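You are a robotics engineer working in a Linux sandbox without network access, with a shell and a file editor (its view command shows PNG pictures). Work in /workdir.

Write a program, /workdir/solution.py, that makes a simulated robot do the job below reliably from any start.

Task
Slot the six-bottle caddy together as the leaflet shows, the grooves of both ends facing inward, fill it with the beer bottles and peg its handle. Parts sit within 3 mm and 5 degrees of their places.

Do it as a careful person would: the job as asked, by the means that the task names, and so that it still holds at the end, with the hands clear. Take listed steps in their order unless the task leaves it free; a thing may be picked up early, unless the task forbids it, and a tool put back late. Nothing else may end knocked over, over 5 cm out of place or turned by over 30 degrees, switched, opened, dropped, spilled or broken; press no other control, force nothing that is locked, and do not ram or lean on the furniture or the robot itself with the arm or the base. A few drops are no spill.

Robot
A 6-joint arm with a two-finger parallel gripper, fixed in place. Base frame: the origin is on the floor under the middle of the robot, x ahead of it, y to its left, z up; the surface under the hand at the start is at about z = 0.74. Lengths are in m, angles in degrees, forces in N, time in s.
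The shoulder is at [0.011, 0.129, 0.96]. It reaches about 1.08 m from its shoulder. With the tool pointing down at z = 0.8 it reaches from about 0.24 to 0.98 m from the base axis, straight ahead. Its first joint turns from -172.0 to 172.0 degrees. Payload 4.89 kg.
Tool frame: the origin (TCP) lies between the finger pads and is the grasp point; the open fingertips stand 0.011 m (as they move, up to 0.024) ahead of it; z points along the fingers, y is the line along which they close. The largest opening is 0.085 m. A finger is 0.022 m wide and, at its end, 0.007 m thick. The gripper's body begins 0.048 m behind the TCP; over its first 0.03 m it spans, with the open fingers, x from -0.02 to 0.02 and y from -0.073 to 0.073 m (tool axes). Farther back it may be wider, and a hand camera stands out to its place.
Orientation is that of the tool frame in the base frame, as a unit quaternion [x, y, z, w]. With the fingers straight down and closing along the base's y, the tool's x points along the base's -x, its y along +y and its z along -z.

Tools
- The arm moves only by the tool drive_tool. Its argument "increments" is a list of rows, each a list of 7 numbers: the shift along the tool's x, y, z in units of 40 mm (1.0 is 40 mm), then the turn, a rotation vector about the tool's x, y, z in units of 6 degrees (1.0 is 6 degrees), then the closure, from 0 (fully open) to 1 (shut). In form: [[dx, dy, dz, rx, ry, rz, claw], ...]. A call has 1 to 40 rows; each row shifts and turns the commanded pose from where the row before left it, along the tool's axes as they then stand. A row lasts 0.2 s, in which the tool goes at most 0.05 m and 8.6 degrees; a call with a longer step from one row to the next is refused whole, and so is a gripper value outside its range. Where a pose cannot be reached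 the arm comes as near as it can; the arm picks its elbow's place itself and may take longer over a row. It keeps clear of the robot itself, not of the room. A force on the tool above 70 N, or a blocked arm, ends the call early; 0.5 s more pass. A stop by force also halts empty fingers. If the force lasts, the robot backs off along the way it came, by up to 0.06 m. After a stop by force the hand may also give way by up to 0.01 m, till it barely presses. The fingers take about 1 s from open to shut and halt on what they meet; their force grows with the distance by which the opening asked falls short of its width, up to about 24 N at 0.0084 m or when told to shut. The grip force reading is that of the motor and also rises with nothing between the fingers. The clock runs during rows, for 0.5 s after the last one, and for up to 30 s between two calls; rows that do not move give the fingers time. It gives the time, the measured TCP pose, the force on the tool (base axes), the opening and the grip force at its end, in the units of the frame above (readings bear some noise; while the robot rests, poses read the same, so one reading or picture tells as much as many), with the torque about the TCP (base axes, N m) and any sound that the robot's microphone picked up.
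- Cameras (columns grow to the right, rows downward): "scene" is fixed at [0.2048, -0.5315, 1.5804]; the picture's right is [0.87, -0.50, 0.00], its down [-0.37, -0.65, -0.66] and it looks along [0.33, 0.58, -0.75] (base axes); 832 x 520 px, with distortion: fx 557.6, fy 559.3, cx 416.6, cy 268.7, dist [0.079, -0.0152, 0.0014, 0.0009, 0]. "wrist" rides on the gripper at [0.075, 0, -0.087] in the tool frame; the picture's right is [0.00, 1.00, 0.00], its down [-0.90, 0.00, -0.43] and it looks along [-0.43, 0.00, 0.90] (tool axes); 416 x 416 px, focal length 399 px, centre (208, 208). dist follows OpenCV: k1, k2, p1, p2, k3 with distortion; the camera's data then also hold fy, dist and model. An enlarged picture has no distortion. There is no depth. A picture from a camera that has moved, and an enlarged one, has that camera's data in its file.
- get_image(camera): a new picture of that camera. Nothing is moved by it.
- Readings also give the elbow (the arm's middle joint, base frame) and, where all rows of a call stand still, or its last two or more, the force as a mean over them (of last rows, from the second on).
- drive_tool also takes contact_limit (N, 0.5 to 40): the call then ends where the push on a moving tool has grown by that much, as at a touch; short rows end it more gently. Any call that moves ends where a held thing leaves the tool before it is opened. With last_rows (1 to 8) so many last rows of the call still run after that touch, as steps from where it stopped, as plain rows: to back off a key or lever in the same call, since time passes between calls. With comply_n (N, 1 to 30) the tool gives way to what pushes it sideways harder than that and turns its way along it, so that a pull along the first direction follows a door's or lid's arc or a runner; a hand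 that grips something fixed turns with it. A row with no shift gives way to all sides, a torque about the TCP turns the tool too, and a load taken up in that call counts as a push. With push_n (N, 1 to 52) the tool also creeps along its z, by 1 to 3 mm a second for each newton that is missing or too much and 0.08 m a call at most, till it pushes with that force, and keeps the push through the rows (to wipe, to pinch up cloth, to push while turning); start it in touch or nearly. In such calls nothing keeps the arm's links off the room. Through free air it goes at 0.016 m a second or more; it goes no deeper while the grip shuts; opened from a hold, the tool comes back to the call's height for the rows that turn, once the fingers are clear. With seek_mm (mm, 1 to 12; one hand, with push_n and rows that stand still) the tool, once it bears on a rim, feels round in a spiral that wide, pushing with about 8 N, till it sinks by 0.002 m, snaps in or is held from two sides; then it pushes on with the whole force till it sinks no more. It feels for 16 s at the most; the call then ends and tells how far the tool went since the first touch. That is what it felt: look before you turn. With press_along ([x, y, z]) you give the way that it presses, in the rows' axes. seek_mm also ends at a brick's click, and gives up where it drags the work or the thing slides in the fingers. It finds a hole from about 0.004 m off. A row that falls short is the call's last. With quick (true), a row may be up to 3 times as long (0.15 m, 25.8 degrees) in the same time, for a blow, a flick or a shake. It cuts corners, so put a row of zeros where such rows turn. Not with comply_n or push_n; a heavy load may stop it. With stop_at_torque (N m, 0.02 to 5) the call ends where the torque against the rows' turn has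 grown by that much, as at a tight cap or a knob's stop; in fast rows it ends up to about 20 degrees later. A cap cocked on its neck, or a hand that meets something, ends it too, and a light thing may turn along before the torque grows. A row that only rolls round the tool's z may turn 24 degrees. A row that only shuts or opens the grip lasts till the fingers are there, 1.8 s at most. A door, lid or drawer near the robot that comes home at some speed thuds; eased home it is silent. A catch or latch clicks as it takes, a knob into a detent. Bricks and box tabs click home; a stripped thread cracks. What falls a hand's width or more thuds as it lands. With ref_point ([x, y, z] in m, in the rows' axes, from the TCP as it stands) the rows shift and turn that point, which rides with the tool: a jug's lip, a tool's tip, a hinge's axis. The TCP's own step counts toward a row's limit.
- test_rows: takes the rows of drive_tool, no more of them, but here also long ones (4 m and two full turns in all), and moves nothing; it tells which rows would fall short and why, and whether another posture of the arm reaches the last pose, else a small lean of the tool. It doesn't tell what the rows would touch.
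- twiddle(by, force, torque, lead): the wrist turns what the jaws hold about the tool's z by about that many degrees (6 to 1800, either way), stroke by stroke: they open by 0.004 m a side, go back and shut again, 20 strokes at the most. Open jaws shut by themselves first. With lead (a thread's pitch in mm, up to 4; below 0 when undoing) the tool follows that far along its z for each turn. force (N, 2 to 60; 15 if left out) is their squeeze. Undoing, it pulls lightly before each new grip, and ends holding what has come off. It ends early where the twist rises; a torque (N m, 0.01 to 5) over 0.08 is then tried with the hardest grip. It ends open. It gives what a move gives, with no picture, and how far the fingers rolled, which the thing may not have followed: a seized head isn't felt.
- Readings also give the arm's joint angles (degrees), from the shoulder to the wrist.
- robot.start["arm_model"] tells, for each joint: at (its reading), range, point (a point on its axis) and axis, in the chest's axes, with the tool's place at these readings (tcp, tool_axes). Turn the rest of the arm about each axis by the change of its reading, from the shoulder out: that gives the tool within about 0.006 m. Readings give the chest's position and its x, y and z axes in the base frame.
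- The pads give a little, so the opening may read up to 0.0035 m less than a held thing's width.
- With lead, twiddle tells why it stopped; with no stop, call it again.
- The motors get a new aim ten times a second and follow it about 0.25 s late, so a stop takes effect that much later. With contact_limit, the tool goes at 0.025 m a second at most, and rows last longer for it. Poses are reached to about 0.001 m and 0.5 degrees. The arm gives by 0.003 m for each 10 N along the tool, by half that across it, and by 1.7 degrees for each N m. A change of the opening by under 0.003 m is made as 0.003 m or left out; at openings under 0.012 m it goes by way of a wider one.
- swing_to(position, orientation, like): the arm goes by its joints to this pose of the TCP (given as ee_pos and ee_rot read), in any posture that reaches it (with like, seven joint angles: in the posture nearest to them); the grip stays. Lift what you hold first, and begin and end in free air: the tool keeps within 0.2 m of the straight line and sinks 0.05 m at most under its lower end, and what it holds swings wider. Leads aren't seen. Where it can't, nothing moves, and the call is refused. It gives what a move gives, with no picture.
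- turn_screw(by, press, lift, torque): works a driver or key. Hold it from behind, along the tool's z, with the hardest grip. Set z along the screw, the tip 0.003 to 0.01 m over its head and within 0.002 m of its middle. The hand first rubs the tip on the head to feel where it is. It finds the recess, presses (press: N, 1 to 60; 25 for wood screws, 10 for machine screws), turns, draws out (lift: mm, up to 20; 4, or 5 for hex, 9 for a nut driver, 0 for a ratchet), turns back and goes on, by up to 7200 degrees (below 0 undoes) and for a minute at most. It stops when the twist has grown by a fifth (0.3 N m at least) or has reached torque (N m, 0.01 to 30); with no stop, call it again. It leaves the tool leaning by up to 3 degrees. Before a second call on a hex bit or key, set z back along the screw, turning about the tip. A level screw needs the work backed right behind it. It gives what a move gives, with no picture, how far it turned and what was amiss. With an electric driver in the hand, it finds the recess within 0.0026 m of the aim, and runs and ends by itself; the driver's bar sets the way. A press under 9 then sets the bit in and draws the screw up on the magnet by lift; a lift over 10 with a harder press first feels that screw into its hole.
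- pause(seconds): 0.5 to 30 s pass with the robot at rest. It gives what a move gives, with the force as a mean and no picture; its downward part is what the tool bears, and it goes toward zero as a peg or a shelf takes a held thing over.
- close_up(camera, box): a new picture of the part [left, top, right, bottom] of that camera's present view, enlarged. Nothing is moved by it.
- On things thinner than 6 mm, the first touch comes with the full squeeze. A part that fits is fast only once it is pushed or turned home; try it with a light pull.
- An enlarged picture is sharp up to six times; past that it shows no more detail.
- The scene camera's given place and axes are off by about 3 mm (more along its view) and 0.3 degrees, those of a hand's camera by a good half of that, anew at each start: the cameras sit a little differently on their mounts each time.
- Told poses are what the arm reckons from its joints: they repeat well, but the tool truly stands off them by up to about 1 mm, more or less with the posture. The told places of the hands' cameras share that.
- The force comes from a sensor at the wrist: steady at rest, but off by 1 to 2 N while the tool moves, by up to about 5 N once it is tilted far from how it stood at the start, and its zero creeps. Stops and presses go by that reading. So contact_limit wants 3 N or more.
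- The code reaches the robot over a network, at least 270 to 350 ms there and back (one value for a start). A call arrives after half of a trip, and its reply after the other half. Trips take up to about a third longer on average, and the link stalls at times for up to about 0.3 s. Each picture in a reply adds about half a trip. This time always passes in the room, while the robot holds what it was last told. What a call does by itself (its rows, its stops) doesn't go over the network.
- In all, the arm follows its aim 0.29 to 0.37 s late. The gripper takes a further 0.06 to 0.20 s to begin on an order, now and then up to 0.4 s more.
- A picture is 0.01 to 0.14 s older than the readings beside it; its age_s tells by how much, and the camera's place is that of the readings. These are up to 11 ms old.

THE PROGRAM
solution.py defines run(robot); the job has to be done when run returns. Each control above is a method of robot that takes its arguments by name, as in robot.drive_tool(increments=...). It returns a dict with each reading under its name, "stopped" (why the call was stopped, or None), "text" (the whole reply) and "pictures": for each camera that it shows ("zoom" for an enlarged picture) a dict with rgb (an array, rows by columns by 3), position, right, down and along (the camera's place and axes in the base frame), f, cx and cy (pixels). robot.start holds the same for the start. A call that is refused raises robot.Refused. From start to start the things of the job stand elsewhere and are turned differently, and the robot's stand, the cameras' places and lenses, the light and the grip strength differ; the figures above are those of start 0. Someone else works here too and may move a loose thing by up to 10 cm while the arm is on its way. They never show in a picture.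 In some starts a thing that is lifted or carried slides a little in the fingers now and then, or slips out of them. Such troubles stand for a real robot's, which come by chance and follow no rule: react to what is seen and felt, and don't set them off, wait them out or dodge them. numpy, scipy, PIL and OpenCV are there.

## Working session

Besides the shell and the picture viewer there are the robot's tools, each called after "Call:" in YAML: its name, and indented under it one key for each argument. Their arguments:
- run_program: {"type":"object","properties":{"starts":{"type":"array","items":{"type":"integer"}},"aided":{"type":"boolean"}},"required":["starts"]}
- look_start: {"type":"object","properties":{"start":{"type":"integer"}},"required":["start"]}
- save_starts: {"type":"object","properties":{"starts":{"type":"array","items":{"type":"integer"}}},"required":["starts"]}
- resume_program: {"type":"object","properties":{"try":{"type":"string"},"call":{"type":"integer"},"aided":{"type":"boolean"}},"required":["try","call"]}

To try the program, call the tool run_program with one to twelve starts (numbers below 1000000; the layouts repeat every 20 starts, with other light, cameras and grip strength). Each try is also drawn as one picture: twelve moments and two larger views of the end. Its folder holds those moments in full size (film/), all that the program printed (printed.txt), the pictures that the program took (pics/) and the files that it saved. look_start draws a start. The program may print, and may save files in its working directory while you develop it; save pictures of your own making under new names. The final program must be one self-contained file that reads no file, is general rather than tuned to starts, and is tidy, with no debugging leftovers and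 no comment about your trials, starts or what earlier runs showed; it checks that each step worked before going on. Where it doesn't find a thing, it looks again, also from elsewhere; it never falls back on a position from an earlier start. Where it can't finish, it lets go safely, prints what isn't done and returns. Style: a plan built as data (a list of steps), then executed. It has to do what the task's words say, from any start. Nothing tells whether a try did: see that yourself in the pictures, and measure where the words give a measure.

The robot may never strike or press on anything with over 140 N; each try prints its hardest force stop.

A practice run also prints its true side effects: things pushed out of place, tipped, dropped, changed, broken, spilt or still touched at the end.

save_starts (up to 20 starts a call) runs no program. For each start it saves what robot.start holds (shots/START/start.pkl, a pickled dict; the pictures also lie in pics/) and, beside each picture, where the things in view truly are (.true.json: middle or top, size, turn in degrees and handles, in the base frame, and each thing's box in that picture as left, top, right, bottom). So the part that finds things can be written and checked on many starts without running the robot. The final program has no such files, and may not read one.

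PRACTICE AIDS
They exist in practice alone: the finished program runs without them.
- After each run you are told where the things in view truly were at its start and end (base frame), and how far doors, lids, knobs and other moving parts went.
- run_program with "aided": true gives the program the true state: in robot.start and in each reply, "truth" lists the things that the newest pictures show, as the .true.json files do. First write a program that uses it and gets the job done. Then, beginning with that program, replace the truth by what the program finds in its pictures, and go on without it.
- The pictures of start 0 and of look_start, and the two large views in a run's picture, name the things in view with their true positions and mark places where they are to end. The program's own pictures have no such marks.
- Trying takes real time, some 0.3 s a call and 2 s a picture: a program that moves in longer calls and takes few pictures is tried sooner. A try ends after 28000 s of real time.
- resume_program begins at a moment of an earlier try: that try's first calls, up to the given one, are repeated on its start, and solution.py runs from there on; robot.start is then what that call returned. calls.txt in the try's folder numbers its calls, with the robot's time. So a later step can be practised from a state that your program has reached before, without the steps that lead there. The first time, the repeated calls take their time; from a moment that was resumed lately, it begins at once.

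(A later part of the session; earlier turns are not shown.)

```bash
cd /workdir; cat src/g1_site.py
```

```text
# ---------------------------------------------------------------- moving and seeing

class Trouble(Exception):
    """A step did not work out."""

    def __init__(self, text, thing=None):
        super().__init__(text)
        self.thing = thing


class Missing(Trouble):
    """A thing is not where it was last known to be."""


class Lost(Trouble):
    """A part can't be found or taken, whatever is tried."""


class Awkward(Trouble):
    """No grip on a part, as it lies, takes it to its place."""


# How far a fit may move a thing: three shifts and three turns.
AT_REST, ASKEW = (1.5, 1.5, 0.3, 0.1, 0.1, 0.5), (3, 3, 2, 3, 3, 3)
IN_HAND, SLID = (0.7, 0.8, 0.4, 0.2, 0.6, 0.2), (1.5, 0.8, 3, 0.2, 2, 0.2)
LEANING = (0.3, 0.3, 0.1, 0.1, 0.7, 0.2)
GROUP, SCENE = (1.5, 1.5, 0.7, 0.08, 0.08, 1), (1.5, 1.5, 1.5, 0.12, 0.12, 0.12)
SIDES = ((0, 0), (60, 0), (-60, 0), (0, -25), (120, 0), (-120, 0), (45, 20), (-45, 20), (0, 25))
NOTHING = 0.0, None


def vantage(target, distance, yaw, lean=0.0):
    """The tool pose that has the target a little above the middle of the hand camera's picture."""
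    T = tool_pose([0, 0, 0], yaw, lean)
    camera = T @ MOUNT
    return shifted(T, target - unit(camera[:3, 2] - 0.15 * camera[:3, 1]) * distance - camera[:3, 3])


def core(points):
    return (points + points.mean(0)) / 2


class Site:
    """The arm, what it holds and what it knows of the table."""

    def __init__(self, robot):
        self.arm, self.room = Arm(robot), Room()
        self.floor, self.trays, self.rise = None, [], 0.0
        self.load, self.gripped, self.backdrop = None, None, None
        self.surveys, self.ends_lean, self.least_support = 0, False, 0.6

    def members(self, base):
        return [thing for thing in self.room.things if thing.base is base]

    def built(self, *kinds):
        return [thing for thing in self.members(self.floor) if thing.kind in kinds or not kinds]

    def spare(self, kind):
        return [thing for thing in self.room.things if thing.kind is kind and thing.base is not self.floor]

    def group(self, base, *but):
        """The floor or a tray with the parts that are firm on it, as one shape, and everything else."""
        wobbly = (BOTTLES,) if base is self.floor else (ENDS, PEGS)
        firm = [base] + [thing for thing in self.members(base) if thing not in but and thing.kind not in wobbly]
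        shape = assembly((thing.shape, inverse(base.pose) @ thing.pose) for thing in firm)
        return shape, self.room.bodies(*but, *firm)

    def move_group(self, base, T):
        change = T @ inverse(base.pose)
        for thing in (base, *self.members(base)):
            thing.pose = change @ thing.pose

    def level(self, base):
        return (FLOOR_Z if base is self.floor else TRAY_Z) + self.rise

    def check(self, stopped):
        """Passes on why a move stopped, unless the part has gone from the fingers."""
        if self.load:
            part, hold = self.load
            part.pose = self.arm.pose @ hold
            if self.arm.width < part.kind.width(inverse(hold)) / 2:
                self.load, self.backdrop = None, None
                raise Missing(f"the {part.kind.name} slipped out of the fingers", part)
        return stopped

    def go(self, goal):
        path = self.room.route(self.arm.pose, goal, self.arm.width, self.load)
        if path is None:
            raise Trouble("no clear way for the hand")
        if self.check(self.arm.drive(path)):
            raise Trouble("the hand met something on its way")

    def shift(self, offset, step=10.0, **options):
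        return self.check(self.arm.shift(offset, step, **options))

    def tour(self, goals, clearance=20):
        """Takes the hand to each of those poses that it can get to."""
        for T in goals:
            if handy(T) and self.room.gaps([T], self.arm.width, self.load)[0] > clearance and \
                    self.room.route(self.arm.pose, T, self.arm.width, self.load):
                self.go(T)
                yield T

    def visit(self, target, distance, sides):
        return self.tour(vantage(target, distance, *side) for side in sides)

    def all_round(self, points, distance, count):
        """Enlarged pictures of the points from that many sides."""
        middle = points.mean(0)
        stops = islice(self.visit(middle, distance, SIDES[1:]), count)
        return [self.arm.look(middle + 1.1 * (points - middle), 160) for _ in stops]

    def park(self):
        """Takes the hand up and out of the scene camera's way."""
        self.go(tool_pose([380, -np.sign(self.arm.scene["position"][1]) * 250, 1150]))

    def survey(self):
        """Finds the floor and both trays with what they hold; each new survey looks from elsewhere."""
        arm, self.room, self.trays = self.arm, Room(), []
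        x, aside = 430 + 45 * (self.surveys % 4), 70 * (-1) ** self.surveys * (self.surveys > 0)
        self.surveys += 1
        stops = sorted((-280, 90, 460), reverse=bool(arm.pose[1, 3] > 90))
        views = [arm.look() for _ in self.tour(tool_pose([x, y + aside, 1190]) for y in stops)]

        def find(shape, z, turn, what):
            fit = spot(views, shape, [pose(z=z, yaw=a) for a in range(0, turn, 4)], (400, 950), (-550, 700), 5)[0]
            if fit.support() < 0.3:
                raise Trouble(f"{what} was not found")
            return fit.pose

        floor = find(FLOOR, FLOOR_Z, 180, "the caddy's floor")
        self.floor = self.room.add(FLOOR, floor @ pose(yaw=0 if floor[:3, 0] @ (floor[:3, 3] - BASE) > 0 else 180))
        self.room.add(LEAFLET, pose(*floor[:2, 3], TABLE_Z))
        for contents in (BOARD_TRAY, BOTTLE_TRAY):
            whole = assembly([(TRAY, np.eye(4)), *((kind.shape, seat) for kind, seat in contents)])
            tray = self.room.add(TRAY, find(whole, TRAY_Z, 360, "a tray"))
            for kind, seat in contents:
                self.room.add(kind.shape, tray.pose @ seat, kind, (tray, seat), tray)
            self.trays.append(tray)
        self.calibrate()
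        views = [self.find_group(tray) for tray in self.trays]
        if None in views:
            raise Trouble("a tray has moved")
        self.tell_slats(views[0])

    def tell_slats(self, view):
        """Two slats are clearly redder than the others."""
        def redness(slat):
            points = apply(slat.pose, corners(np.linspace(-80, 80, 9), [0], 0))
            red, green, blue = np.median(view.sample(view.project(points)[None])[0], axis=0)
            return red / (green + blue)

        slats = sorted(self.spare(MAPLE), key=redness)
        if redness(slats[-2]) < redness(slats[-3]) + 0.08:
            raise Trouble("the red slats were not found")
        slats[-1].kind = slats[-2].kind = RED

    def calibrate(self):
        """Finds how both cameras truly sit, from the floor seen from several sides."""
        arm, floor = self.arm, self.floor.pose
        others = self.room.bodies(self.floor)
        sides = ((340, 0, -25), (430, 60, 18), (450, 100, 0), (220, 100, 0), (220, 0, 0), (220, -100, 0),
                 (450, -100, 0), (430, -60, 18))
        views = [arm.look(apply(floor, FLOOR.skin)) for _ in self.tour(vantage(floor[:3, 3], *side) for side in sides)]

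        def seen_by(view):
            return lambda v: view.camera @ inverse(view.told @ motion(v[6:])) @ floor @ motion(v[:6])

        fit = adjust([(view, FLOOR, seen_by(view)) for view in views], others,
                     (5, 5, 0.3, 0.05, 0.05, 3, 2, 2, 2, 0.25, 0.25, 0.25), (11, *WIDE))
        if len(views) < 3 or min(map(fit.support, range(len(views)))) < 0.4:
            raise Trouble("the caddy's floor has moved")
        arm.hand_fix, floor = motion(fit.values[6:]), floor @ motion(fit.values[:6])
        self.floor.pose, self.rise = floor, floor[2, 3] - FLOOR_Z
        self.park()
        arm.scene_fix = np.eye(4)
        view = arm.look_from_afar(apply(floor, FLOOR.skin * 1.2))
        guess, = search([view], FLOOR, [shifted(floor, -floor[:3, 3] * [1, 1, 0])], about(25, floor[0, 3]),
                        about(25, floor[1, 3]), 2, 1)
        fit = fit_pose([view], FLOOR, guess, (3, 3, 3, 0.2, 0.2, 0.3), others)
        if fit.support() < 0.3:
            raise Trouble("the caddy's floor has moved")
        arm.scene_fix = floor @ inverse(fit.pose)

    def views(self, *things):
        """A picture from the hand and one from afar that shows those things, framed like the backdrop if there is one."""
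        near = self.arm.look()
        self.check(None)
        points = np.concatenate([apply(thing.pose, thing.shape.skin) for thing in things])
        return near, self.arm.look_from_afar(self.backdrop.subject if self.backdrop else points)

    def sight(self, base, *loose, broadside=False):
        """Measures a group, the loose (thing, sigmas) and the held part against each other with both cameras.

        Tells for each loose thing how well it was seen.
        """
        loose = list(loose) + ([(self.load[0], IN_HAND)] if self.load else [])
        ends = [thing for thing in self.members(base) if thing.kind is ENDS]
        views = self.views(base, *ends, *(thing for thing, _ in loose))
        ends = ends if base is self.floor and self.ends_lean else []
        self.lean(ends, views)
        loose = [(end, LEANING) for end in ends] + loose
        supports = self.match(base, loose, *views)
        if self.backdrop and self.new_hold(*views, broadside):
            supports = self.match(base, loose, *views)
        return supports[len(ends):]

    def lean(self, ends, views):
        """Measures how far each of those ends leans in its mortise, if the views show it well."""
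        for end in ends:
            upright = self.floor.pose @ end.seat
            fit = likeliest(views, END, upright, (1, 1, 1, 0, 3, 0), (1, 1, 1, 0, 1, 0), self.room.bodies(end))
            if fit.support() > 0.6 and fit.shown.sum() > 40:
                end.pose = upright @ motion(vector(inverse(upright) @ fit.pose) * [0, 0, 0, 0, 1, 0])

    def match(self, base, loose, near, far):
        """The fit behind sight; it also sets the far view's camera right."""
        things = [thing for thing, _ in loose]
        shape, others = self.group(base, *things)
        origin = pose(*base.pose[:2, 3], self.level(base), heading(base.pose))

        def group(v):
            return origin @ motion(v[6:12])

        def placer(k, thing):
            if self.load and thing is self.load[0]:
                pads, held = self.arm.pads(), self.arm.pose @ self.gripped
                return lambda v: about_frame(pads, v[k:k + 6]) @ held
            rest = inverse(base.pose) @ thing.pose
            return lambda v: group(v) @ about_frame(levelled(rest), v[k:k + 6]) @ rest

        def from_afar(place):
            return lambda v: about_frame(origin, v[:6]) @ place(v)

        shapes = [shape] + [thing.shape for thing in things]
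        places = [group] + [placer(12 + 6 * k, thing) for k, thing in enumerate(things)]
        fars = [far] * len(things) + [far.since(self.backdrop)]
        sightings = [sighting for shape, place, view in zip(shapes, places, fars)
                     for sighting in ((near, shape, place), (view, shape, from_afar(place)))]
        sigmas = np.concatenate([SCENE, GROUP, *(s for _, s in loose)])
        fit = adjust(sightings, others, sigmas, NEAR)
        if min(fit.support(0), fit.support(1)) < 0.75:
            wider = adjust(sightings, others, sigmas, (12, *WIDE))
            if (wider.agreed - fit.agreed)[:2].sum() > 0.15 * fit.shown[:2].sum() + 8:
                fit = wider
        caddy = slice(2 + 2 * sum(sigmas is LEANING for _, sigmas in loose))
        if base is self.floor and fit.support(caddy) < self.least_support:
            raise Missing("the caddy is not where it was", base)
        poses = [place(fit.values) for place in places]
        if fit.support(slice(2)) > 0.4:
            self.move_group(base, poses[0])
        for thing, T in zip(things, poses[1:]):
            thing.pose = T
        if self.load:
            self.load = things[-1], inverse(self.arm.pose) @ poses[-1]
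        far.camera = inverse(about_frame(origin, fit.values[:6])) @ far.camera
        return [fit.support(slice(2 * k, 2 * k + 2)) for k in range(1, len(shapes))]

    def new_hold(self, near, far, broadside):
        """Looks for a hold that fits the views better, as after a slide in the fingers; tells whether it took one."""
        part, pads = self.load[0], self.arm.pads()
        views, others = (near, far.since(self.backdrop)), self.room.bodies(part)
        now = fit_pose(views, part.shape, part.pose, IN_HAND, others, NEAR[-1:], pads)

        def gain(fit):
            """How many more edge points agree than it takes to be sure; the far view tells most."""
            needed = min(8 + 0.08 * now.shown[1], 3 * travel(part.shape, fit.pose, now.pose) - 7 if broadside else np.inf)
            near_gain, far_gain = (fit.agreed - fit.shown - now.agreed + now.shown)[0], fit.agreed[1] - now.agreed[1]
            return far_gain + near_gain - max(needed, 0) if fit.support(1) > 0.5 and (broadside or far_gain > 10) else -1

        spans = (60 if broadside and not part.kind.is_round() else 4, 0, 20, 0, 20, 0)
        best = max(scour(views, part.shape, part.pose, spans, SLID, others, pads), key=gain)
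        if gain(best) > 0 or broadside:
            self.gripped = inverse(self.arm.pose) @ (best if gain(best) > 0 else now).pose
        return gain(best) > 0

    def find_group(self, base):
        """Looks for the caddy or a tray round its last place, from one side after another; gives the view that shows it."""
        shape, others = self.group(base)
        stances = [pose(z=self.level(base), yaw=heading(base.pose) + turn) for turn in range(-44, 45, 4)]
        for _ in self.visit(base.pose[:3, 3], 520, SIDES):
            views = [self.arm.look(), self.arm.look_from_afar(apply(base.pose, circle(300, 50, 8)))]
            fit = spot(views, shape, stances, *(about(140, v) for v in base.pose[:2, 3]), 4, others)[0]
            if fit.support() > 0.5:
                self.move_group(base, fit.pose)
                return views[0]
        return None

    def find_part(self, part):
        """Whether a part is found again; the more places show nothing better, the less it takes to be sure."""
        best = NOTHING
        for count, (share, T) in enumerate(self.findings(part)):
            doubt = 0.2 * sum(travel(part.shape, T, missed) < 30 for missed in part.misses) if share else 0
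            best = max(best, (share - doubt, T), key=first)
            if best[0] > max(0.75 - 0.07 * count, 0.55):
                part.pose, part.base = best[1], None
                return True
        return False

    def findings(self, part):
        """What is seen of a part where it was last and in its tray, then round these places, and then farther off."""
        (tray, seat), last, kind = part.home, part.pose, part.kind
        part.pose = tray.pose @ seat
        self.find_group(tray)
        places = [last] * (part.base is not tray) + [tray.pose @ seat]
        for T in (T for T in places if self.room.gap(apply(T, part.shape.skin), part) < 20):
            if kind.is_round() or T[2, 2] < 0.9:
                yield self.examine(part, [T], ((4, 4, 4, 8, 8, 4), ASKEW))
                continue
            foot = along(T, z=kind.tips[0, 2])
            leaning = [about_frame(foot, [0, 0, 6, lean, 0, 0]) @ T for lean in (-48, -32, -16, 16, 32, 48)]
            guesses = [along(T, x, 0, 8) for x in (0, -25, 25, -50, 50)] + leaning * (kind is LONG)
            yield self.examine(part, guesses, ((14, 5, 10, 8, 10, 2), ASKEW))
        if kind.shape is SLAT:
            yield self.examine(part, places[-1:], ((2, 1, 0, 4, 0, 0), (1.5, 1, 0.5, 3, 0.3, 0.5)), sunk=True)
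        ring = circle(200, 0, 8) + (tray.pose if part.base is tray else last)[:3, 3]
        spots = [T[:3, 3] for T in places] + sorted(ring, key=lambda place: np.linalg.norm(place - last[:3, 3]))
        ranges = [((4, 4, 0, 0, 0, 8), FLAT)] + [((4, 4, 8, 8, 8, 4), ASKEW)] * (kind is not PEGS)
        for sides, (x, y, _) in product((SIDES, SIDES[5::-1]), spots):
            for _ in islice(self.visit(np.array([x, y, TABLE_Z]), 400 if kind is PEGS else 500, sides), 1):
                for T in self.strays(part, x, y):
                    reversed_ = about_frame(pose(*apply(T, part.shape.skin).mean(0)), [0, 0, 0, 0, 0, 180]) @ T
                    yield self.examine(part, [T, reversed_][:1 + (T[2, 2] < 0.5)], *ranges, stray=kind is not PEGS)
            yield NOTHING

    def novel(self, views, part):
        """The views without the edges of the other things and of the slots, between which a slat would seem to lie."""
        return [view.less([*self.room.bodies(part), (slots(BOARD_TRAY), self.trays[0].pose)]) for view in views]

    def strays(self, part, x, y):
        """The likeliest poses of a part that may lie round that place; pegs are told by their colour."""
        near, others = self.arm.look(), self.room.bodies(part, *self.trays)
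        levels = [TABLE_Z, TRAY_Z] + [TRAY_Z + SLAT_RISE] * (part.kind is ENDS)
        stances = [shifted(T, UP * (z + self.rise)) for T in part.kind.rests() for z in levels]

        def possible(T):
            points = apply(T, part.shape.skin)
            middle = points.mean(0, keepdims=True)
            in_caddy = np.all(np.abs(apply(inverse(self.floor.pose), middle)[0, :2]) < (123, 85))
            unseen = part.kind is PEGS and hidden(middle, near.camera[:3, 3], [*others, *near.blockers], 0)[0]
            rests = self.room.gap(points, part) < 4.5 and self.room.gap(core(points), part) > 0
            return rests and not in_caddy and not unseen

        if part.kind is PEGS:
            return spot_reddish(near, PEG, stances, possible)
        views = self.novel([near, self.arm.look_from_afar(circle(260, TRAY_Z, 8) + [x, y, 0])], part)
        fits = spot(views, part.shape, stances, about(150, x), about(150, y), 3, others, 10, possible)
        found = sorted(((evidence(views, part.shape, fit.pose, others), fit.pose) for fit in fits), key=first, reverse=True)
        log('  strays', [v.n for v in views], *[(vector(T)[:3].round(), float(round(e, 2))) for e, T in found[:4]])
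        return apart(part.shape, [T for share, T in found if share > 0.47], 10, 2)

    def examine(self, part, guesses, *ranges, sunk=False, stray=False):
        """How plainly the part shows from close by, from several sides, at the best pose round the guesses; and that pose.

        A range holds spans and sigmas; a later one counts only if the earlier ones show too little.
        Trays hide only a part that is taken to be sunk in one.
        """
        points, best = np.concatenate([apply(T, part.shape.skin) for T in guesses]), NOTHING
        away = 240 + np.ptp(part.shape.skin, axis=0).max() * 0.6
        views = self.all_round(points, away, 2 if part.kind is PEGS else 3)
        views = self.novel(views, part) if stray else views
        others = self.room.bodies(part, *(() if sunk else self.trays))
        for spans, sigmas in ranges:
            if len(views) > 1 and best[0] < 0.75:
                fit = max((likeliest(views, part.shape, T, spans, sigmas, others) for T in guesses), key=Fit.merit)
                share = evidence(views, part.shape, fit.pose, others)
                if part.kind is PEGS:
                    share = fit.support() > 0.55 and all(overlap(v, reddish(v, away), PEG, fit.pose) > 0.45 for v in views)
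                log('  confirm', [v.n for v in views], vector(fit.pose), fit.agreed / (fit.shown + 3), '%.2f' % evidence(views, part.shape, fit.pose, others))
                skin, belied = apply(fit.pose, part.shape.skin), np.any(fit.agreed < 0.5 * fit.shown - 3)
                clear = self.room.gap(core(skin), part, *self.trays) > -1 and skin[:, 2].min() > TABLE_Z + self.rise - 4
                if clear and (sunk or not belied):
                    best = max(best, (share, fit.pose), key=first)
        return best
```

```bash
cd /workdir; sed -n 1,290p src/g2_job.py
```

```text
# ---------------------------------------------------------------- fitting a part

DOWNWARD, FORWARD = np.array([0.0, 0.0, -1.0]), np.array([1.0, 0.0, 0.0])
STANDOFF, LEAD_IN, HOVER, FREE = 45.0, 17.0, 5.0, np.inf
AFLOAT = pose(z=1.1)  # lifts the handle from the bottom of the holes to their middle


class Guesses:
    """Where an opening may truly be, as shifts and turns of the seat, narrowed down by tries that missed."""

    def __init__(self, tips, way, play):
        rng = np.random.default_rng(0)
        scatter = rng.normal(size=(600, 4)) * rng.choice([0.45, 0.9], size=(600, 1))
        scatter[0] = 0
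        scale = np.where(np.isfinite(play), np.clip(np.array(play) / 0.55, 1, 3), 0)
        self.tips, self.play = tips, play
        self.offsets = np.column_stack([scatter[:, :3] * scale, scatter[:, 3:] * 0.2 * way])
        self.places = np.array([apply(motion(v), tips) for v in self.offsets])
        self.weights = np.ones(len(scatter))

    def fits(self, place, tips=slice(None)):
        return np.all(np.abs(self.places - place)[:, tips] < self.play, axis=(1, 2))

    def best(self):
        if np.all(self.weights == 1):
            return np.eye(4)
        return motion(self.offsets[np.argmax([self.weights @ self.fits(place) for place in self.places])])

    def missed(self, T, blamed):
        place = apply(T, self.tips)
        self.weights = self.weights * np.where(self.fits(place), 0.2, np.where(self.fits(place, blamed), 0.4, 0.99))


class Fitting:
    """Brings the held part along a straight way to its seat on a base; left is how far it still has to go."""

    def __init__(self, site, base, seat, way, start=None):
        self.site, self.arm, self.base, self.seat, self.way = site, site.arm, base, seat, way
        self.part, self.felt = site.load[0], np.eye(4)
        self.start = self.left() if start is None else start

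    def goal(self, left=0.0):
        return along(self.base.pose @ self.seat @ self.felt, *(-self.way * left))

    def direction(self):
        return self.goal()[:3, :3] @ self.way

    def miss(self, left=0.0):
        """Where each leading corner of the part is from its place, in the seat's axes."""
        tips = self.part.kind.tips
        return apply(inverse(self.goal(left)) @ self.arm.pose @ self.site.load[1], tips) - tips

    def left(self):
        return -self.miss().mean(0) @ self.way

    def sight(self):
        self.site.sight(self.site.floor, *([] if self.base is self.site.floor else [(self.base, AT_REST)]))

    def back_out(self, left):
        if self.left() < left - 1:
            self.site.shift(self.direction() * (self.left() - left), 3)

    def align(self, left, play):
        """Brings the part in line with its seat, that far short of it.

        The arm leaves out small steps and lands a little off its aim, anew each time. So each
        correction goes by way of a larger step, and later ones only nudge the aim.
        """
        arm, tips, shifts, turns = self.arm, self.part.kind.tips, 0, 0
        for attempt in range(12):
            allowed = np.clip(0.35 * np.array(play), 0.18, 1.0) * (1.3 + 0.1 * attempt)
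            miss, place = self.miss(left), arm.pose @ self.site.load[1]
            tilt = vector(inverse(self.goal()) @ place)[3:]
            twisted = np.abs(tilt).max() > 0.45 or np.any(np.abs(miss - miss.mean(0)) > 0.8 * allowed)
            if not twisted and np.all(np.abs(miss) <= allowed):
                return
            turns += twisted
            change = -np.r_[miss.mean(0) / (1 + shifts), tilt * twisted / np.clip(turns, 1, 3)]
            shifts = min(shifts + 1, 2) if np.linalg.norm(miss.mean(0)) < 2 else 0
            pivot = self.goal()
            pivot[:3, 3] = apply(place, tips).mean(0)
            detour = np.r_[1.3 * (self.way == 0) - 2 * self.way, self.way * twisted]
            tool, aside = (about_frame(pivot, change + extra) @ arm.pose for extra in (0, detour))
            self.site.check(arm.drive(between(arm.pose, aside, 4, 1.5) + [aside, tool, tool]))
            if twisted:
                arm.look(apply(place, tips))

    def feel(self, level, give):
        """Steps past an edge that is met that far from the seat; gives the corners that bear on it, if any."""
        arm, direction = self.arm, self.direction()
        force, torque = arm.force, arm.torque
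        marks = np.arange(level - 3, max(level - 10 - give, 0), -1.5 if give else -6)
        for step in -np.diff([self.left(), *marks]):
            self.site.shift(direction * step, 5)
            twist = (arm.torque - torque) @ arm.pose[:3, 1] * (len(self.part.kind.tips) > 1)
            if (force - arm.force) @ direction > 2.5 or abs(twist) > 0.1:
                levers = apply(self.part.pose, self.part.kind.tips) - arm.pose[:3, 3]
                blamed = np.flatnonzero(np.cross(direction, levers) @ arm.pose[:3, 1] * twist > 0)
                return list(blamed if len(blamed) else range(len(levers)))
        return []

    def slide_in(self, level):
        """Slides the part round on the edge that it bears on; tells whether it sank past it."""
        way = self.direction() @ self.arm.pose[:3, :3]
        self.site.check(self.arm.drive([self.arm.pose] * 2, push_n=8, seek_mm=3, press_along=[*map(float, way)]))
        log('  seek', self.left(), self.miss(), self.arm.reply['text'][:500])
        return self.left() < level / 3

    def thread(self, level, play, give=0, sliding=False):
        """Gets the part past an edge that it meets that far from its seat and that leaves it this play.

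        The edge may give way by so much; on a flat one the part can be slid about.
        """
        guesses = Guesses(self.part.kind.tips, self.way, play)
        if self.left() > level + LEAD_IN + 3:
            self.advance(level + HOVER, slack=12)
            if self.left() > level + HOVER + 2.5:
                lower = shifted(self.part.pose, self.direction() * (self.left() - level))
                self.site.gripped = inverse(self.arm.pose) @ lower
                self.site.shift(self.direction() * -HOVER, 3)
        for _ in range(9):
            self.sight()
            self.felt = guesses.best()
            self.align(level + HOVER, play)
            tried = inverse(self.base.pose @ self.seat) @ self.part.pose
            blamed = self.feel(level, give)
            if not blamed or sliding and self.slide_in(level):
                return
            guesses.missed(tried, blamed)
            self.back_out(level + HOVER)
        raise Trouble(f"the {self.part.kind.name} does not go in")

    def advance(self, left, past=0.0, limit=4.0, slack=3.0):
        """Moves the part straight on till it is that far from its seat, or up to past farther till it meets something.

        After a touch it goes on as long as it gets farther with a light push; it may end short by the slack.
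        """
        before, force = np.inf, self.arm.force
        while left + 2.5 < self.left() < before - 1.5 or past and before == np.inf:
            start, before, slow = self.arm.pose, self.left(), max(left, 3)
            marks = np.r_[np.linspace(before, slow, int(max(before - slow, 0) / 4) + 2)[1:],
                          np.arange(slow - 1.5, left - past - 0.1, -1.5)]
            path = [shifted(start, self.direction() * (before - mark)) for mark in marks if mark < before]
            self.site.check(self.arm.drive(path, contact_limit=limit))
            if (force - self.arm.force) @ self.direction() > limit:
                break
        if self.left() > left + slack:
            raise Trouble(f"the {self.part.kind.name} caught on its way")
        if past and self.left() < left - past + 1.5:
            raise Trouble(f"the {self.part.kind.name} did not meet its seat")


def withdrawn(T, way, left):
    """The pose from which a part still has that far to go to T: straight down, or along its own way."""
    return shifted(T, -left * (way if way is DOWNWARD else T[:3, :3] @ way))


def centred(hold, planned):
    """The hold once the pads have centred the part and turned it parallel to them."""
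    change = vector(hold @ inverse(planned))
    return motion(change * [1, 0, 1, 0, 1, 0]) @ planned


class Job(Site):
    """The kinds of step that the plan is made of."""

    fitting, showings = None, 0

    def stances(self, part, poses, grip, way, lefts, clearance=0.8):
        """Those poses of a part at which the hand fits, and along the way that leads to them; the roomiest first."""
        kind, found = part.kind, []
        for T in poses:
            tools = [withdrawn(T, way, left) @ grip for left in np.linspace(*lefts, 6)]
            coming = [along(tools[0], z=-share * STANDOFF) for share in (0, 0.5, 1)]
            if self.load or all(map(handy, tools + coming)):
                gap = min(self.room.gaps(coming, kind.opening(grip), but=[part], most=8).min(),
                          self.room.gaps(tools, kind.width(grip), but=[part], most=8).min())
                if gap > clearance:
                    found.append((abs(roll(tools[0])) / 60 - gap, T))
        return [T for _, T in sorted(found, key=first)]

    def choose(self, parts, grips, seats, way, lefts):
        """One of the parts, put in the pose to think of it in, and a grip for which every move is possible."""
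        kind = parts[0].kind
        for clearance, grip, part in product((0.8, -1), grips, parts):
            starts = self.stances(part, kind.turned(part.pose), grip, DOWNWARD, (0, kind.lift), clearance)[:2]
            ends = self.stances(part, seats, grip, way, lefts, clearance)[:2] if starts else ()
            for start, end in product(starts, ends):
                out = [T @ grip for T in kind.way_out(start)]
                if self.room.gaps(out, kind.width(grip), but=[part]).min() > clearance and self.room.route(
                        out[-1], withdrawn(end, way, lefts[1]) @ grip, kind.width(grip), (part, inverse(grip))):
                    part.pose = start
                    return part, grip
        raise Awkward(f"no way to bring the {kind.name} to its place", parts[0])

    def take(self, part, grip, sigmas=FLAT):
        """Looks at the part from close by and shuts the fingers on it."""
        arm, kind = self.arm, part.kind

        def look():
            fit = fit_pose([arm.look()], kind.shape, part.pose, sigmas, self.room.bodies(part, *self.trays))
            if fit.support() < 0.5:
                raise Missing(f"the {kind.name} is not where it was", part)
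            part.pose = fit.pose

        if abs(arm.width - kind.opening(grip)) > 3:
            arm.grip(kind.opening(grip))
        self.go(along(part.pose @ grip, z=-STANDOFF))
        if part.base in self.trays:
            self.sight(part.base)
        look()
        if arm.move(part.pose @ grip, 5, contact_limit=6) and arm.move(part.pose @ grip, 3, contact_limit=6):
            raise Missing(f"the fingers met something at the {kind.name}", part)
        look()
        arm.grip(0)
        if abs(arm.width - kind.width(grip)) > 3.5:
            part.misses += (part.pose,)
            raise Missing(f"the fingers missed the {kind.name}", part)
        self.gripped = centred(inverse(arm.pose) @ part.pose, inverse(grip))
        self.load, self.showings = (part, self.gripped), 0

    def pick(self, part, grip):
        """Takes a part and draws it out of its tray."""
        self.take(part, grip)
        part.base = None
        tool = inverse(self.gripped)
        self.check(self.arm.drive([T @ tool for T in part.kind.way_out(self.arm.pose @ self.gripped)]))

    def let_go(self):
        (part, hold), self.load, self.fitting, self.backdrop = self.load, None, None, None
        self.arm.grip(part.kind.opening(inverse(hold)))
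        self.arm.move(along(self.arm.pose, z=-STANDOFF), 8)

    def show(self, hover):
        """Holds the part up over that tool pose, turned broadside to the scene camera, and measures the hold.

        A picture of that place without the part, the backdrop, later tells the part's edges from all others.
        Each further showing of one hold is from another side.
        """
        (part, hold), eye = self.load, np.array(self.arm.scene["position"]) * 1000
        caddy = np.concatenate([apply(thing.pose, thing.shape.skin) for thing in (self.floor, *self.built())])
        rise = max(caddy[:, 2].max() + 20 - apply(hover @ hold, part.shape.skin)[:, 2].min(), 10)
        tool = raised(hover, hover[2, 3] + rise)
        middle = pose(*apply(tool @ hold, part.shape.skin).mean(0))
        poses = {turn: about_frame(middle, [0, 0, 0, 0, 0, turn]) @ tool for turn in range(-80, 81, 20)}
        if not self.backdrop:
            sweep = [apply(T @ hold, part.shape.skin) for T in (hover, *poses.values())]
            self.backdrop = self.arm.look_from_afar(np.concatenate([caddy, *sweep]))

        def worth(turn):
            T = poses[turn]
            seen = 1 - hidden(apply(T @ hold, part.shape.skin), eye, robot_bodies(T, self.arm.width), 0).mean()
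            facing = 1 if part.kind.is_round() else abs(T[:3, 1] @ unit((eye - middle[:3, 3]) * [1, 1, 0]))
            return seen * min(facing, 0.75) - abs(turn) / 600

        turns = sorted(poses, key=worth, reverse=True)[self.showings % 3:]
        self.showings += 1
        if next(self.tour((poses[turn] for turn in turns), 5), None) is not None:
            self.sight(self.floor, broadside=True)

    def bring(self, kind, base, seats, way, lefts):
        """Takes a part, unless one is held, and brings it to where its way into one of the seats begins."""
        if not self.load:
            parts = sorted(self.spare(kind), key=lambda part: (part.base is not None, -np.linalg.norm(part.pose[:2, 3])))
            self.pick(*self.choose(parts, kind.grips, [base.pose @ seat for seat in seats], way, lefts))
        part, hold = self.load
        ends = self.stances(part, [base.pose @ seat for seat in seats], inverse(hold), way, lefts, -6)
        if not ends:
            raise Trouble(f"no room for the hand at the place of the {kind.name}")
        fitting = Fitting(self, base, inverse(base.pose) @ ends[0], way, lefts[1])
        self.show(fitting.goal(fitting.start) @ inverse(hold))
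        self.go(fitting.goal(fitting.start) @ inverse(self.load[1]))
        self.fitting = fitting
        return fitting

    def lower(self, kind, base, seats, gates):
        """Lowers a part of that kind to one of the seats, past the gates: (distance from the seat, play) pairs."""
        fitting = self.bring(kind, base, seats, DOWNWARD, (0, gates[0][0] + LEAD_IN))
        for gate in gates:
            fitting.thread(*gate)
        fitting.advance(0, 8, kind.push, kind.slack)
        part, seat = fitting.part, base.pose @ fitting.seat
        self.let_go()
        part.pose = seat @ pose(*np.clip((inverse(seat) @ part.pose)[:2, 3], -1, 1))
        part.base, part.seat = self.floor, inverse(self.floor.pose) @ seat
        self.make_sure(part)

    def make_sure(self, part):
        """Checks that a part that was let go sits in its place."""
        seen = self.sight(self.floor, (part, AT_REST))[0] > (0.62 if part.kind is PEGS else 0.4)
```

```bash
cd /workdir; sed -n 291,504p src/g2_job.py; cat src/h_plan.py; cat dev/build.sh; cat dev/drops.py; cat /tmp/dr.py
```

```text
        if not seen and (finding := self.examine(part, [part.pose], (AT_REST, AT_REST)))[0] > 0.5:
            seen, part.pose = True, finding[1]
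        miss = vector(inverse(self.floor.pose @ part.seat) @ part.pose)
        log('  placed', miss, 'floor', vector(self.floor.pose))
        good = seen and np.linalg.norm(miss[:3]) < 3 and np.linalg.norm(miss[3:]) < 5
        part.base = self.floor if good else None
        if not good:
            text = f"the {part.kind.name} does not sit in its place"
            raise Trouble(text) if seen else Missing(text, part)

    def place(self, kind, seat, gates):
        self.lower(kind, self.floor, kind.turned(seat), gates)

    def holes(self, T):
        """Where the holes of both ends are along a handle at T, the rear one first."""
        return np.sort([apply(inverse(T) @ end.pose, [0, 0, HOLE_Z])[0] for end in self.built(ENDS)])

    def start_handle(self, gate):
        """Pushes the handle through one end until it balances there; the end leans along with it."""
        seats = HANDLES.turned(pose(z=HOLE_Z + HANDLE_HEIGHT / 2) @ AFLOAT)
        fitting = self.bring(HANDLES, self.floor, seats, FORWARD, (END_X, gate[0] + LEAD_IN))
        fitting.thread(*gate)
        fitting.advance(END_X, limit=5)
        self.ends_lean = True
        for _ in range(4):
            fitting.sight()
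            short = self.holes(fitting.part.pose)[0]
            if short < 1.5:
                break
            self.shift(fitting.direction() * short, 3, contact_limit=4)
        self.let_go()
        fitting.part.base, fitting.part.seat = self.floor, fitting.seat @ inverse(AFLOAT)

    def find_handle(self, handle):
        """Measures the ends and the handle from several sides; in one end alone it may have tipped and moved with it."""
        seat = self.floor.pose @ handle.seat
        ahead = (inverse(seat) @ handle.pose)[0, 3]
        level, hole, tips = along(seat, ahead), along(seat, -END_X, 0, -HANDLE_HEIGHT / 2), ahead < END_X - HANDLE_HALF
        views = self.all_round(np.concatenate([apply(T, HANDLE.skin) for T in (level, seat)]), 380, 3)
        self.lean(self.built(ENDS), views)
        fit = likeliest(views, HANDLE, level, (22, 1, 0, 0, 9 * tips, 1), (2, 0.7, 1, 0.5, tips, 1), self.room.bodies(handle), hole)
        log('  handle', [v.n for v in views], vector(inverse(seat) @ fit.pose), fit.agreed / (fit.shown + 3), self.holes(seat) - about(END_X))
        if fit.support() < 0.4:
            raise Missing("the handle is not where it was", self.floor)
        handle.pose = shifted(fit.pose, UP * (hole - fit.pose @ inverse(level) @ hole)[2, 3])

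    def retake(self, handle):
        """Takes the handle between the ends."""
        seat = self.floor.pose @ handle.seat
        for grip in SECOND_HOLDS:
            if self.stances(handle, [seat], grip, FORWARD, (0, END_X)) and self.stances(handle, [handle.pose], grip, DOWNWARD, (0, 0)):
                self.go(along(handle.pose @ grip, z=-STANDOFF))
                self.sight(self.floor)
                return self.take(handle, grip, (2, 0.5, 0.1, 0, 0.1, 0.5))
        raise Trouble("no room for the hand on the handle")

    def straighten(self, fitting):
        """Stands the ends upright, which lean along with the handle and stay so on the slats that they shift.

        The handle bears on the end that leans more and draws it back, and then lifts off both.
        """
        for _ in range(5):
            fitting.sight()
            leans = self.holes(fitting.goal()) - about(END_X)
            log('  holes', leans, fitting.miss())
            fitting.align(0, (2, 2, 2))
            if np.abs(leans).max() < 2.5:
                return
            k, home = np.abs(leans).argmax(), self.arm.pose
            side, ahead = 2 * k - 1, fitting.direction() * leans[k]
            bearing = about_frame(along(fitting.goal(), x=-side * END_X), [0, 0, 0, 0, 0.9 * side, 0]) @ home
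            path = between(home, shifted(home, ahead), 4) + [shifted(bearing, ahead)] * 2
            path += between(path[-1], bearing, 3) + [bearing]
            self.check(self.arm.drive(path + [shifted(home, UP * z) for z in np.repeat([0, 1.2, 2.4, 0], 3)]))

    def finish_handle(self, gate):
        """Pushes the handle on through the other end."""
        handle, = self.built(HANDLES)
        self.find_handle(handle)
        self.retake(handle)
        fitting = self.fitting = Fitting(self, self.floor, handle.seat @ AFLOAT, FORWARD)
        fitting.sight()
        if fitting.left() > gate[0] - 12:
            fitting.align(fitting.left(), (FREE, 1.5, 1.5))
            fitting.thread(*gate)
        fitting.advance(0, limit=5)
        self.straighten(Fitting(self, self.floor, handle.seat, FORWARD))
        self.let_go()
        self.find_handle(handle)
        self.sight(self.floor, (handle, (2, 0.5, 0.3, 0.2, 0.2, 0.2)))
        seat = self.floor.pose @ handle.seat
        log('  holes', self.holes(seat) - about(END_X), vector(inverse(seat) @ handle.pose))
        if np.abs(self.holes(seat) - about(END_X)).max() > 4.5 or np.linalg.norm((handle.pose - seat)[:3, 3]) > 2.3:
            raise Trouble("the handle and the ends do not sit in their places")

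    def peg(self, outward, gate):
        """Sets a peg in the handle's hole at the far or the near end."""
        handle, = self.built(HANDLES)
        side = np.sign(handle.pose[:3, 0] @ self.floor.pose[:3, 0]) * outward
        seats = [pose(side * PEG_X, 0, 28, 90 * (1 + side) + yaw) for yaw in range(-75, 76, 25)]
        self.lower(PEGS, handle, seats, [gate])

    def perches(self, part):
        """Poses in which a lying part is easy to take: a peg on its tray's free middle, a board across two caps."""
        kind = part.kind
        if kind is PEGS:
            middle = apply(part.home[0].pose, [-1, 80, 7.5])
            return [T for yaw in (0, 40, -40, 80, -80) for T in kind.turned(pose(*middle, yaw) @ LYING @ pose(z=20))]
        (_, thickness, height), caps = kind.widths, [bottle.pose[:3, 3] for bottle in self.spare(BOTTLES)]
        span, turns = (130, (0,)) if kind.shape is SLAT else (110, (0, -15, 15))
        pairs = [pose(*(a + b) / 2, np.degrees(np.arctan2(*(b - a)[1::-1])) + turn)
                 for a, b, turn in product(caps, caps, turns) if 60 < np.linalg.norm(b - a) < span]
        poses = [along(pair, 28 * (kind.shape is SLAT), -height / 2, thickness / 2) @ ON_FACE for pair in pairs]
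        return [T for grip in kind.grips for T in self.stances(part, poses, grip, DOWNWARD, (0, kind.lift), 2)]

    def perch(self, part):
        """Moves a part that lies awkwardly to a perch; tells whether a side hold on it was possible."""
        kind, rests = part.kind, self.perches(part) if part.kind.side_holds and part.pose[2, 2] < 0.5 else ()
        try:
            self.pick(*self.choose([part], kind.side_holds, rests, DOWNWARD, (0, LEAD_IN)))
        except Awkward:
            return False
        hold = self.load[1]
        for rest in self.stances(part, rests, inverse(hold), DOWNWARD, (0, LEAD_IN), -6)[:1]:
            self.go(shifted(rest, UP * LEAD_IN) @ inverse(hold))
        self.shift(DOWNWARD * (LEAD_IN - 1), 2, contact_limit=4)
        self.let_go()
        return True

    def drag(self, board):
        """Draws a lying board away from what it lies against, under the shut fingers; tells whether it could."""
        points, across = apply(board.pose, board.shape.skin), board.pose[:3, 2]
        if ON_FACE is not board.kind.fallen[0] or abs(across[2]) > 0.2:
            return False
        way = max((across, -across), key=lambda way: self.room.gap(points + 20 * way + 10 * UP, board))
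        top = np.r_[points.mean(0)[:2], points[:, 2].max() + fingertip(0) + 10] + 4 * way
        self.arm.grip(0)
        for _ in self.tour((tool_pose(top, heading(board.pose) + turn) for turn in (90, -90)), 0):
            self.shift(DOWNWARD * 14, 2, contact_limit=4)
            self.shift(20 * way, 3, push_n=6)
            self.shift(UP * STANDOFF)
            board.pose = shifted(board.pose, 20 * way)
            return True
        return False

    def make_room(self, part):
        """Stands the short dividers aside, on which the long one may have fallen; tells whether it moved any.

        They are pushed askew and hard to see then, so wide fingers take them by their outer ends.
        """
        arm, (tray, _) = self.arm, part.home
        shorts = [thing for thing in self.members(tray) if thing.kind is SHORT and part.kind is LONG]
        for short in shorts:
            holds = grips(np.sign(short.home[1][1, 3]) * 47, 12, (0,), (0, 180))
            tool = min((tray.pose @ short.home[1] @ hold for hold in holds), key=lambda T: abs(roll(T)))
            arm.grip(36)
            self.go(along(tool, z=-STANDOFF))
            if not arm.move(tool, 5, contact_limit=4):
                arm.grip(0)
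            if abs(arm.width - SHORT.widths[1]) < 3.5:
                self.load, short.base = (short, inverse(tool) @ tray.pose @ short.home[1]), None
                self.shift(UP * 20, 4)
                self.shift(tray.pose[:3, 0] * 105)
                self.shift(DOWNWARD * 20, 2, contact_limit=4)
                self.let_go()
            else:
                self.recover(None)
        return not all(short.base for short in shorts)

    def regain(self, part):
        while not self.find_part(part):
            if not self.make_room(part):
                raise Lost(f"the {part.kind.name} was not found where it can be taken")

    def recover(self, trouble):
        """Gets clear, back along the way in, and looks for what went missing."""
        arm, fitting, self.fitting = self.arm, self.fitting, None
        if self.load and self.load[0].base is self.floor:
            if fitting and fitting.left() < fitting.start - 4:
                self.shift(fitting.direction() * -3, 3)
                self.shift(fitting.direction() * (fitting.left() - fitting.start), 3, contact_limit=5)
            self.let_go()
        elif self.load and fitting:
            fitting.back_out(fitting.start)
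        elif not self.load:
            arm.grip(max(arm.width + 12, 30) if arm.asked == 0 else arm.asked)
            if self.room.gaps([arm.pose], arm.width)[0] < 10:
                arm.move(along(arm.pose, z=-STANDOFF), 5, contact_limit=10)
        if isinstance(trouble, Missing) and trouble.thing is self.floor:
            before = self.floor.pose
            self.find_group(self.floor)
            self.least_support -= 0.1 * (travel(FLOOR, before, self.floor.pose) < 8)
        elif isinstance(trouble, Missing) and trouble.thing.base is not self.floor:
            self.regain(trouble.thing)
        elif isinstance(trouble, Awkward) and not self.perch(trouble.thing):
            if not (self.make_room(trouble.thing) or self.drag(trouble.thing)):
                trouble.thing.misses += (trouble.thing.pose,)
            self.regain(trouble.thing)

    def withdraw(self):
        """Sets down what is still held, where it came from, and takes the hand clear."""
        if self.load and self.load[0].base is None:
            part, hold = self.load
            tray, seat = part.home
            for _ in self.tour((along(T, z=part.kind.lift + 10) @ inverse(hold) for T in part.kind.turned(tray.pose @ seat)), 0):
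                self.shift(DOWNWARD * (part.kind.lift + 12), 2, contact_limit=4)
                break
            else:
                return
        if self.load:
            self.let_go()
        self.park()


# ---------------------------------------------------------------- the plan

# The leaflet stands behind the caddy and leans back; this wedge, placed by the caddy's floor, holds it.
LEAFLET = Shape().solid([(x, y, z) for y in about(230) for x, z in ((145, 0), (400, 0), (210, 250), (400, 250))])


def slats(kind, layer):
    return [(kind.name, Job.place, kind, pose(0, y, 28 * layer), [(SHOULDER - 28 * (layer - 1), (0.9, 0.55, FREE))])
            for y in about(GROOVE_Y)]


PLAN = [
    ("find the parts", Job.survey),
    *[("end", Job.place, ENDS, pose(x, 0, 0, yaw), [(TENON, (0.55, 0.9, FREE))]) for x, yaw in ((END_X, 180), (-END_X, 0))],
    *slats(MAPLE, 1), *slats(RED, 2), *slats(MAPLE, 3),
    ("long divider", Job.place, LONG, pose(0, 0, 60), [(END_TOP + 6, (3, FREE, FREE)), (6, (0.7, 0.5, FREE), 1, True)]),
    *[("short divider", Job.place, SHORT, pose(x, 0, 60, 90), [(84, (1.1, FREE, FREE)), (30, (0.75, 0.75, FREE))])
      for x in about(NOTCH_X)],
    *[("bottle", Job.place, BOTTLES, pose(x, y, 166), [(165, (3, 3, FREE)), (84, (2.5, 2.5, FREE)), (3, (1, 1, FREE))])
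      for x in (2 * NOTCH_X, 0, -2 * NOTCH_X) for y in about(NOTCH_X)],
    ("handle, first end", Job.start_handle, (END_X + 6 + HANDLE_HALF, (FREE, 0.7, 0.8), 9)),
    ("handle, second end", Job.finish_handle, (HANDLE_HALF - END_X + 6, (FREE, 0.7, 0.8), 9)),
    *[("peg", Job.peg, outward, (15.5, (0.55, 0.55, FREE))) for outward in (1, -1)],
]


def carry_out(job, action, arguments):
    """Tries a step a few times; gives what stood in its way, if it can't be done."""
    trouble = None
    for _ in range(9):
        try:
            if trouble:
                job.recover(trouble)
            return action(job, *arguments)
        except (Trouble, job.arm.robot.Refused) as new:
            trouble = new
            if isinstance(trouble, Lost):
                break
    return trouble


def run(robot):
    job = Job(robot)
    for done, (_, action, *arguments) in enumerate(PLAN):
        trouble = carry_out(job, action, arguments)
        if trouble:
            print(f"Stopped: {trouble}. Not done: {', '.join(name for name, *_ in PLAN[done:])}.")
            break
    else:
        print("The caddy is built, filled and pegged.")
    try:
        job.recover(None)
        job.withdraw()
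    except (Trouble, robot.Refused) as trouble:
        print(f"The hand could not withdraw: {trouble}.")
#!/bin/bash
# usage: build.sh [last step] [run folder, step to resume]
cd /workdir; cat src/[a-h]*.py dev/debug.py $EXTRA > solution.py
echo "LAST=${1:-99}" >> solution.py
if [ -n "$2" ]; then echo "RESUME=('$2',$3)" >> solution.py; grep -E "^(STEP $3 |END)" runs/$2/log.txt | head -1; else echo "RESUME=None" >> solution.py; fi
python3 -m py_compile solution.py
# ---- practice only: lets parts fall so that the recovery can be tried
_pick=Job.pick; DROPPED=set(); RNG=[]
def pick(s,part,grip):
    _pick(s,part,grip)
    if not RNG: RNG.append(np.random.default_rng(int(s.arm.scene['rgb'].sum())+SEED))
    if STEP[0] in DROPS and STEP[0] not in DROPPED:
        r=RNG[0]; v=np.r_[r.normal(size=2)*SIDE,r.uniform(*HEIGHT)]
        log('DROP',STEP[0],v); s.shift(v*[0,0,1],30)
        s.check(s.arm.move(about_frame(s.arm.pads(),[0,0,0,TILT*r.uniform(-1,1),0,0])@shifted(s.arm.pose,v*[1,1,0]),20))
        DROPPED.add(STEP[0]); s.arm.grip(s.arm.width+5); s.arm.grip(0); s.check(None); log('STILL HELD')
Job.pick=pick
SEED,SIDE,HEIGHT,TILT=0,2.5,(10,130),0
DROPS={6,8}; SEED,SIDE,HEIGHT,TILT=1,5,(110,220),7
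_ms=Job.make_sure
def make_sure(s,part):
    _ms(s,part)
    if part.kind is PEGS: log('  PEGCHECK',s.examine(part,[part.pose],(AT_REST,AT_REST))[0])
Job.make_sure=make_sure
```

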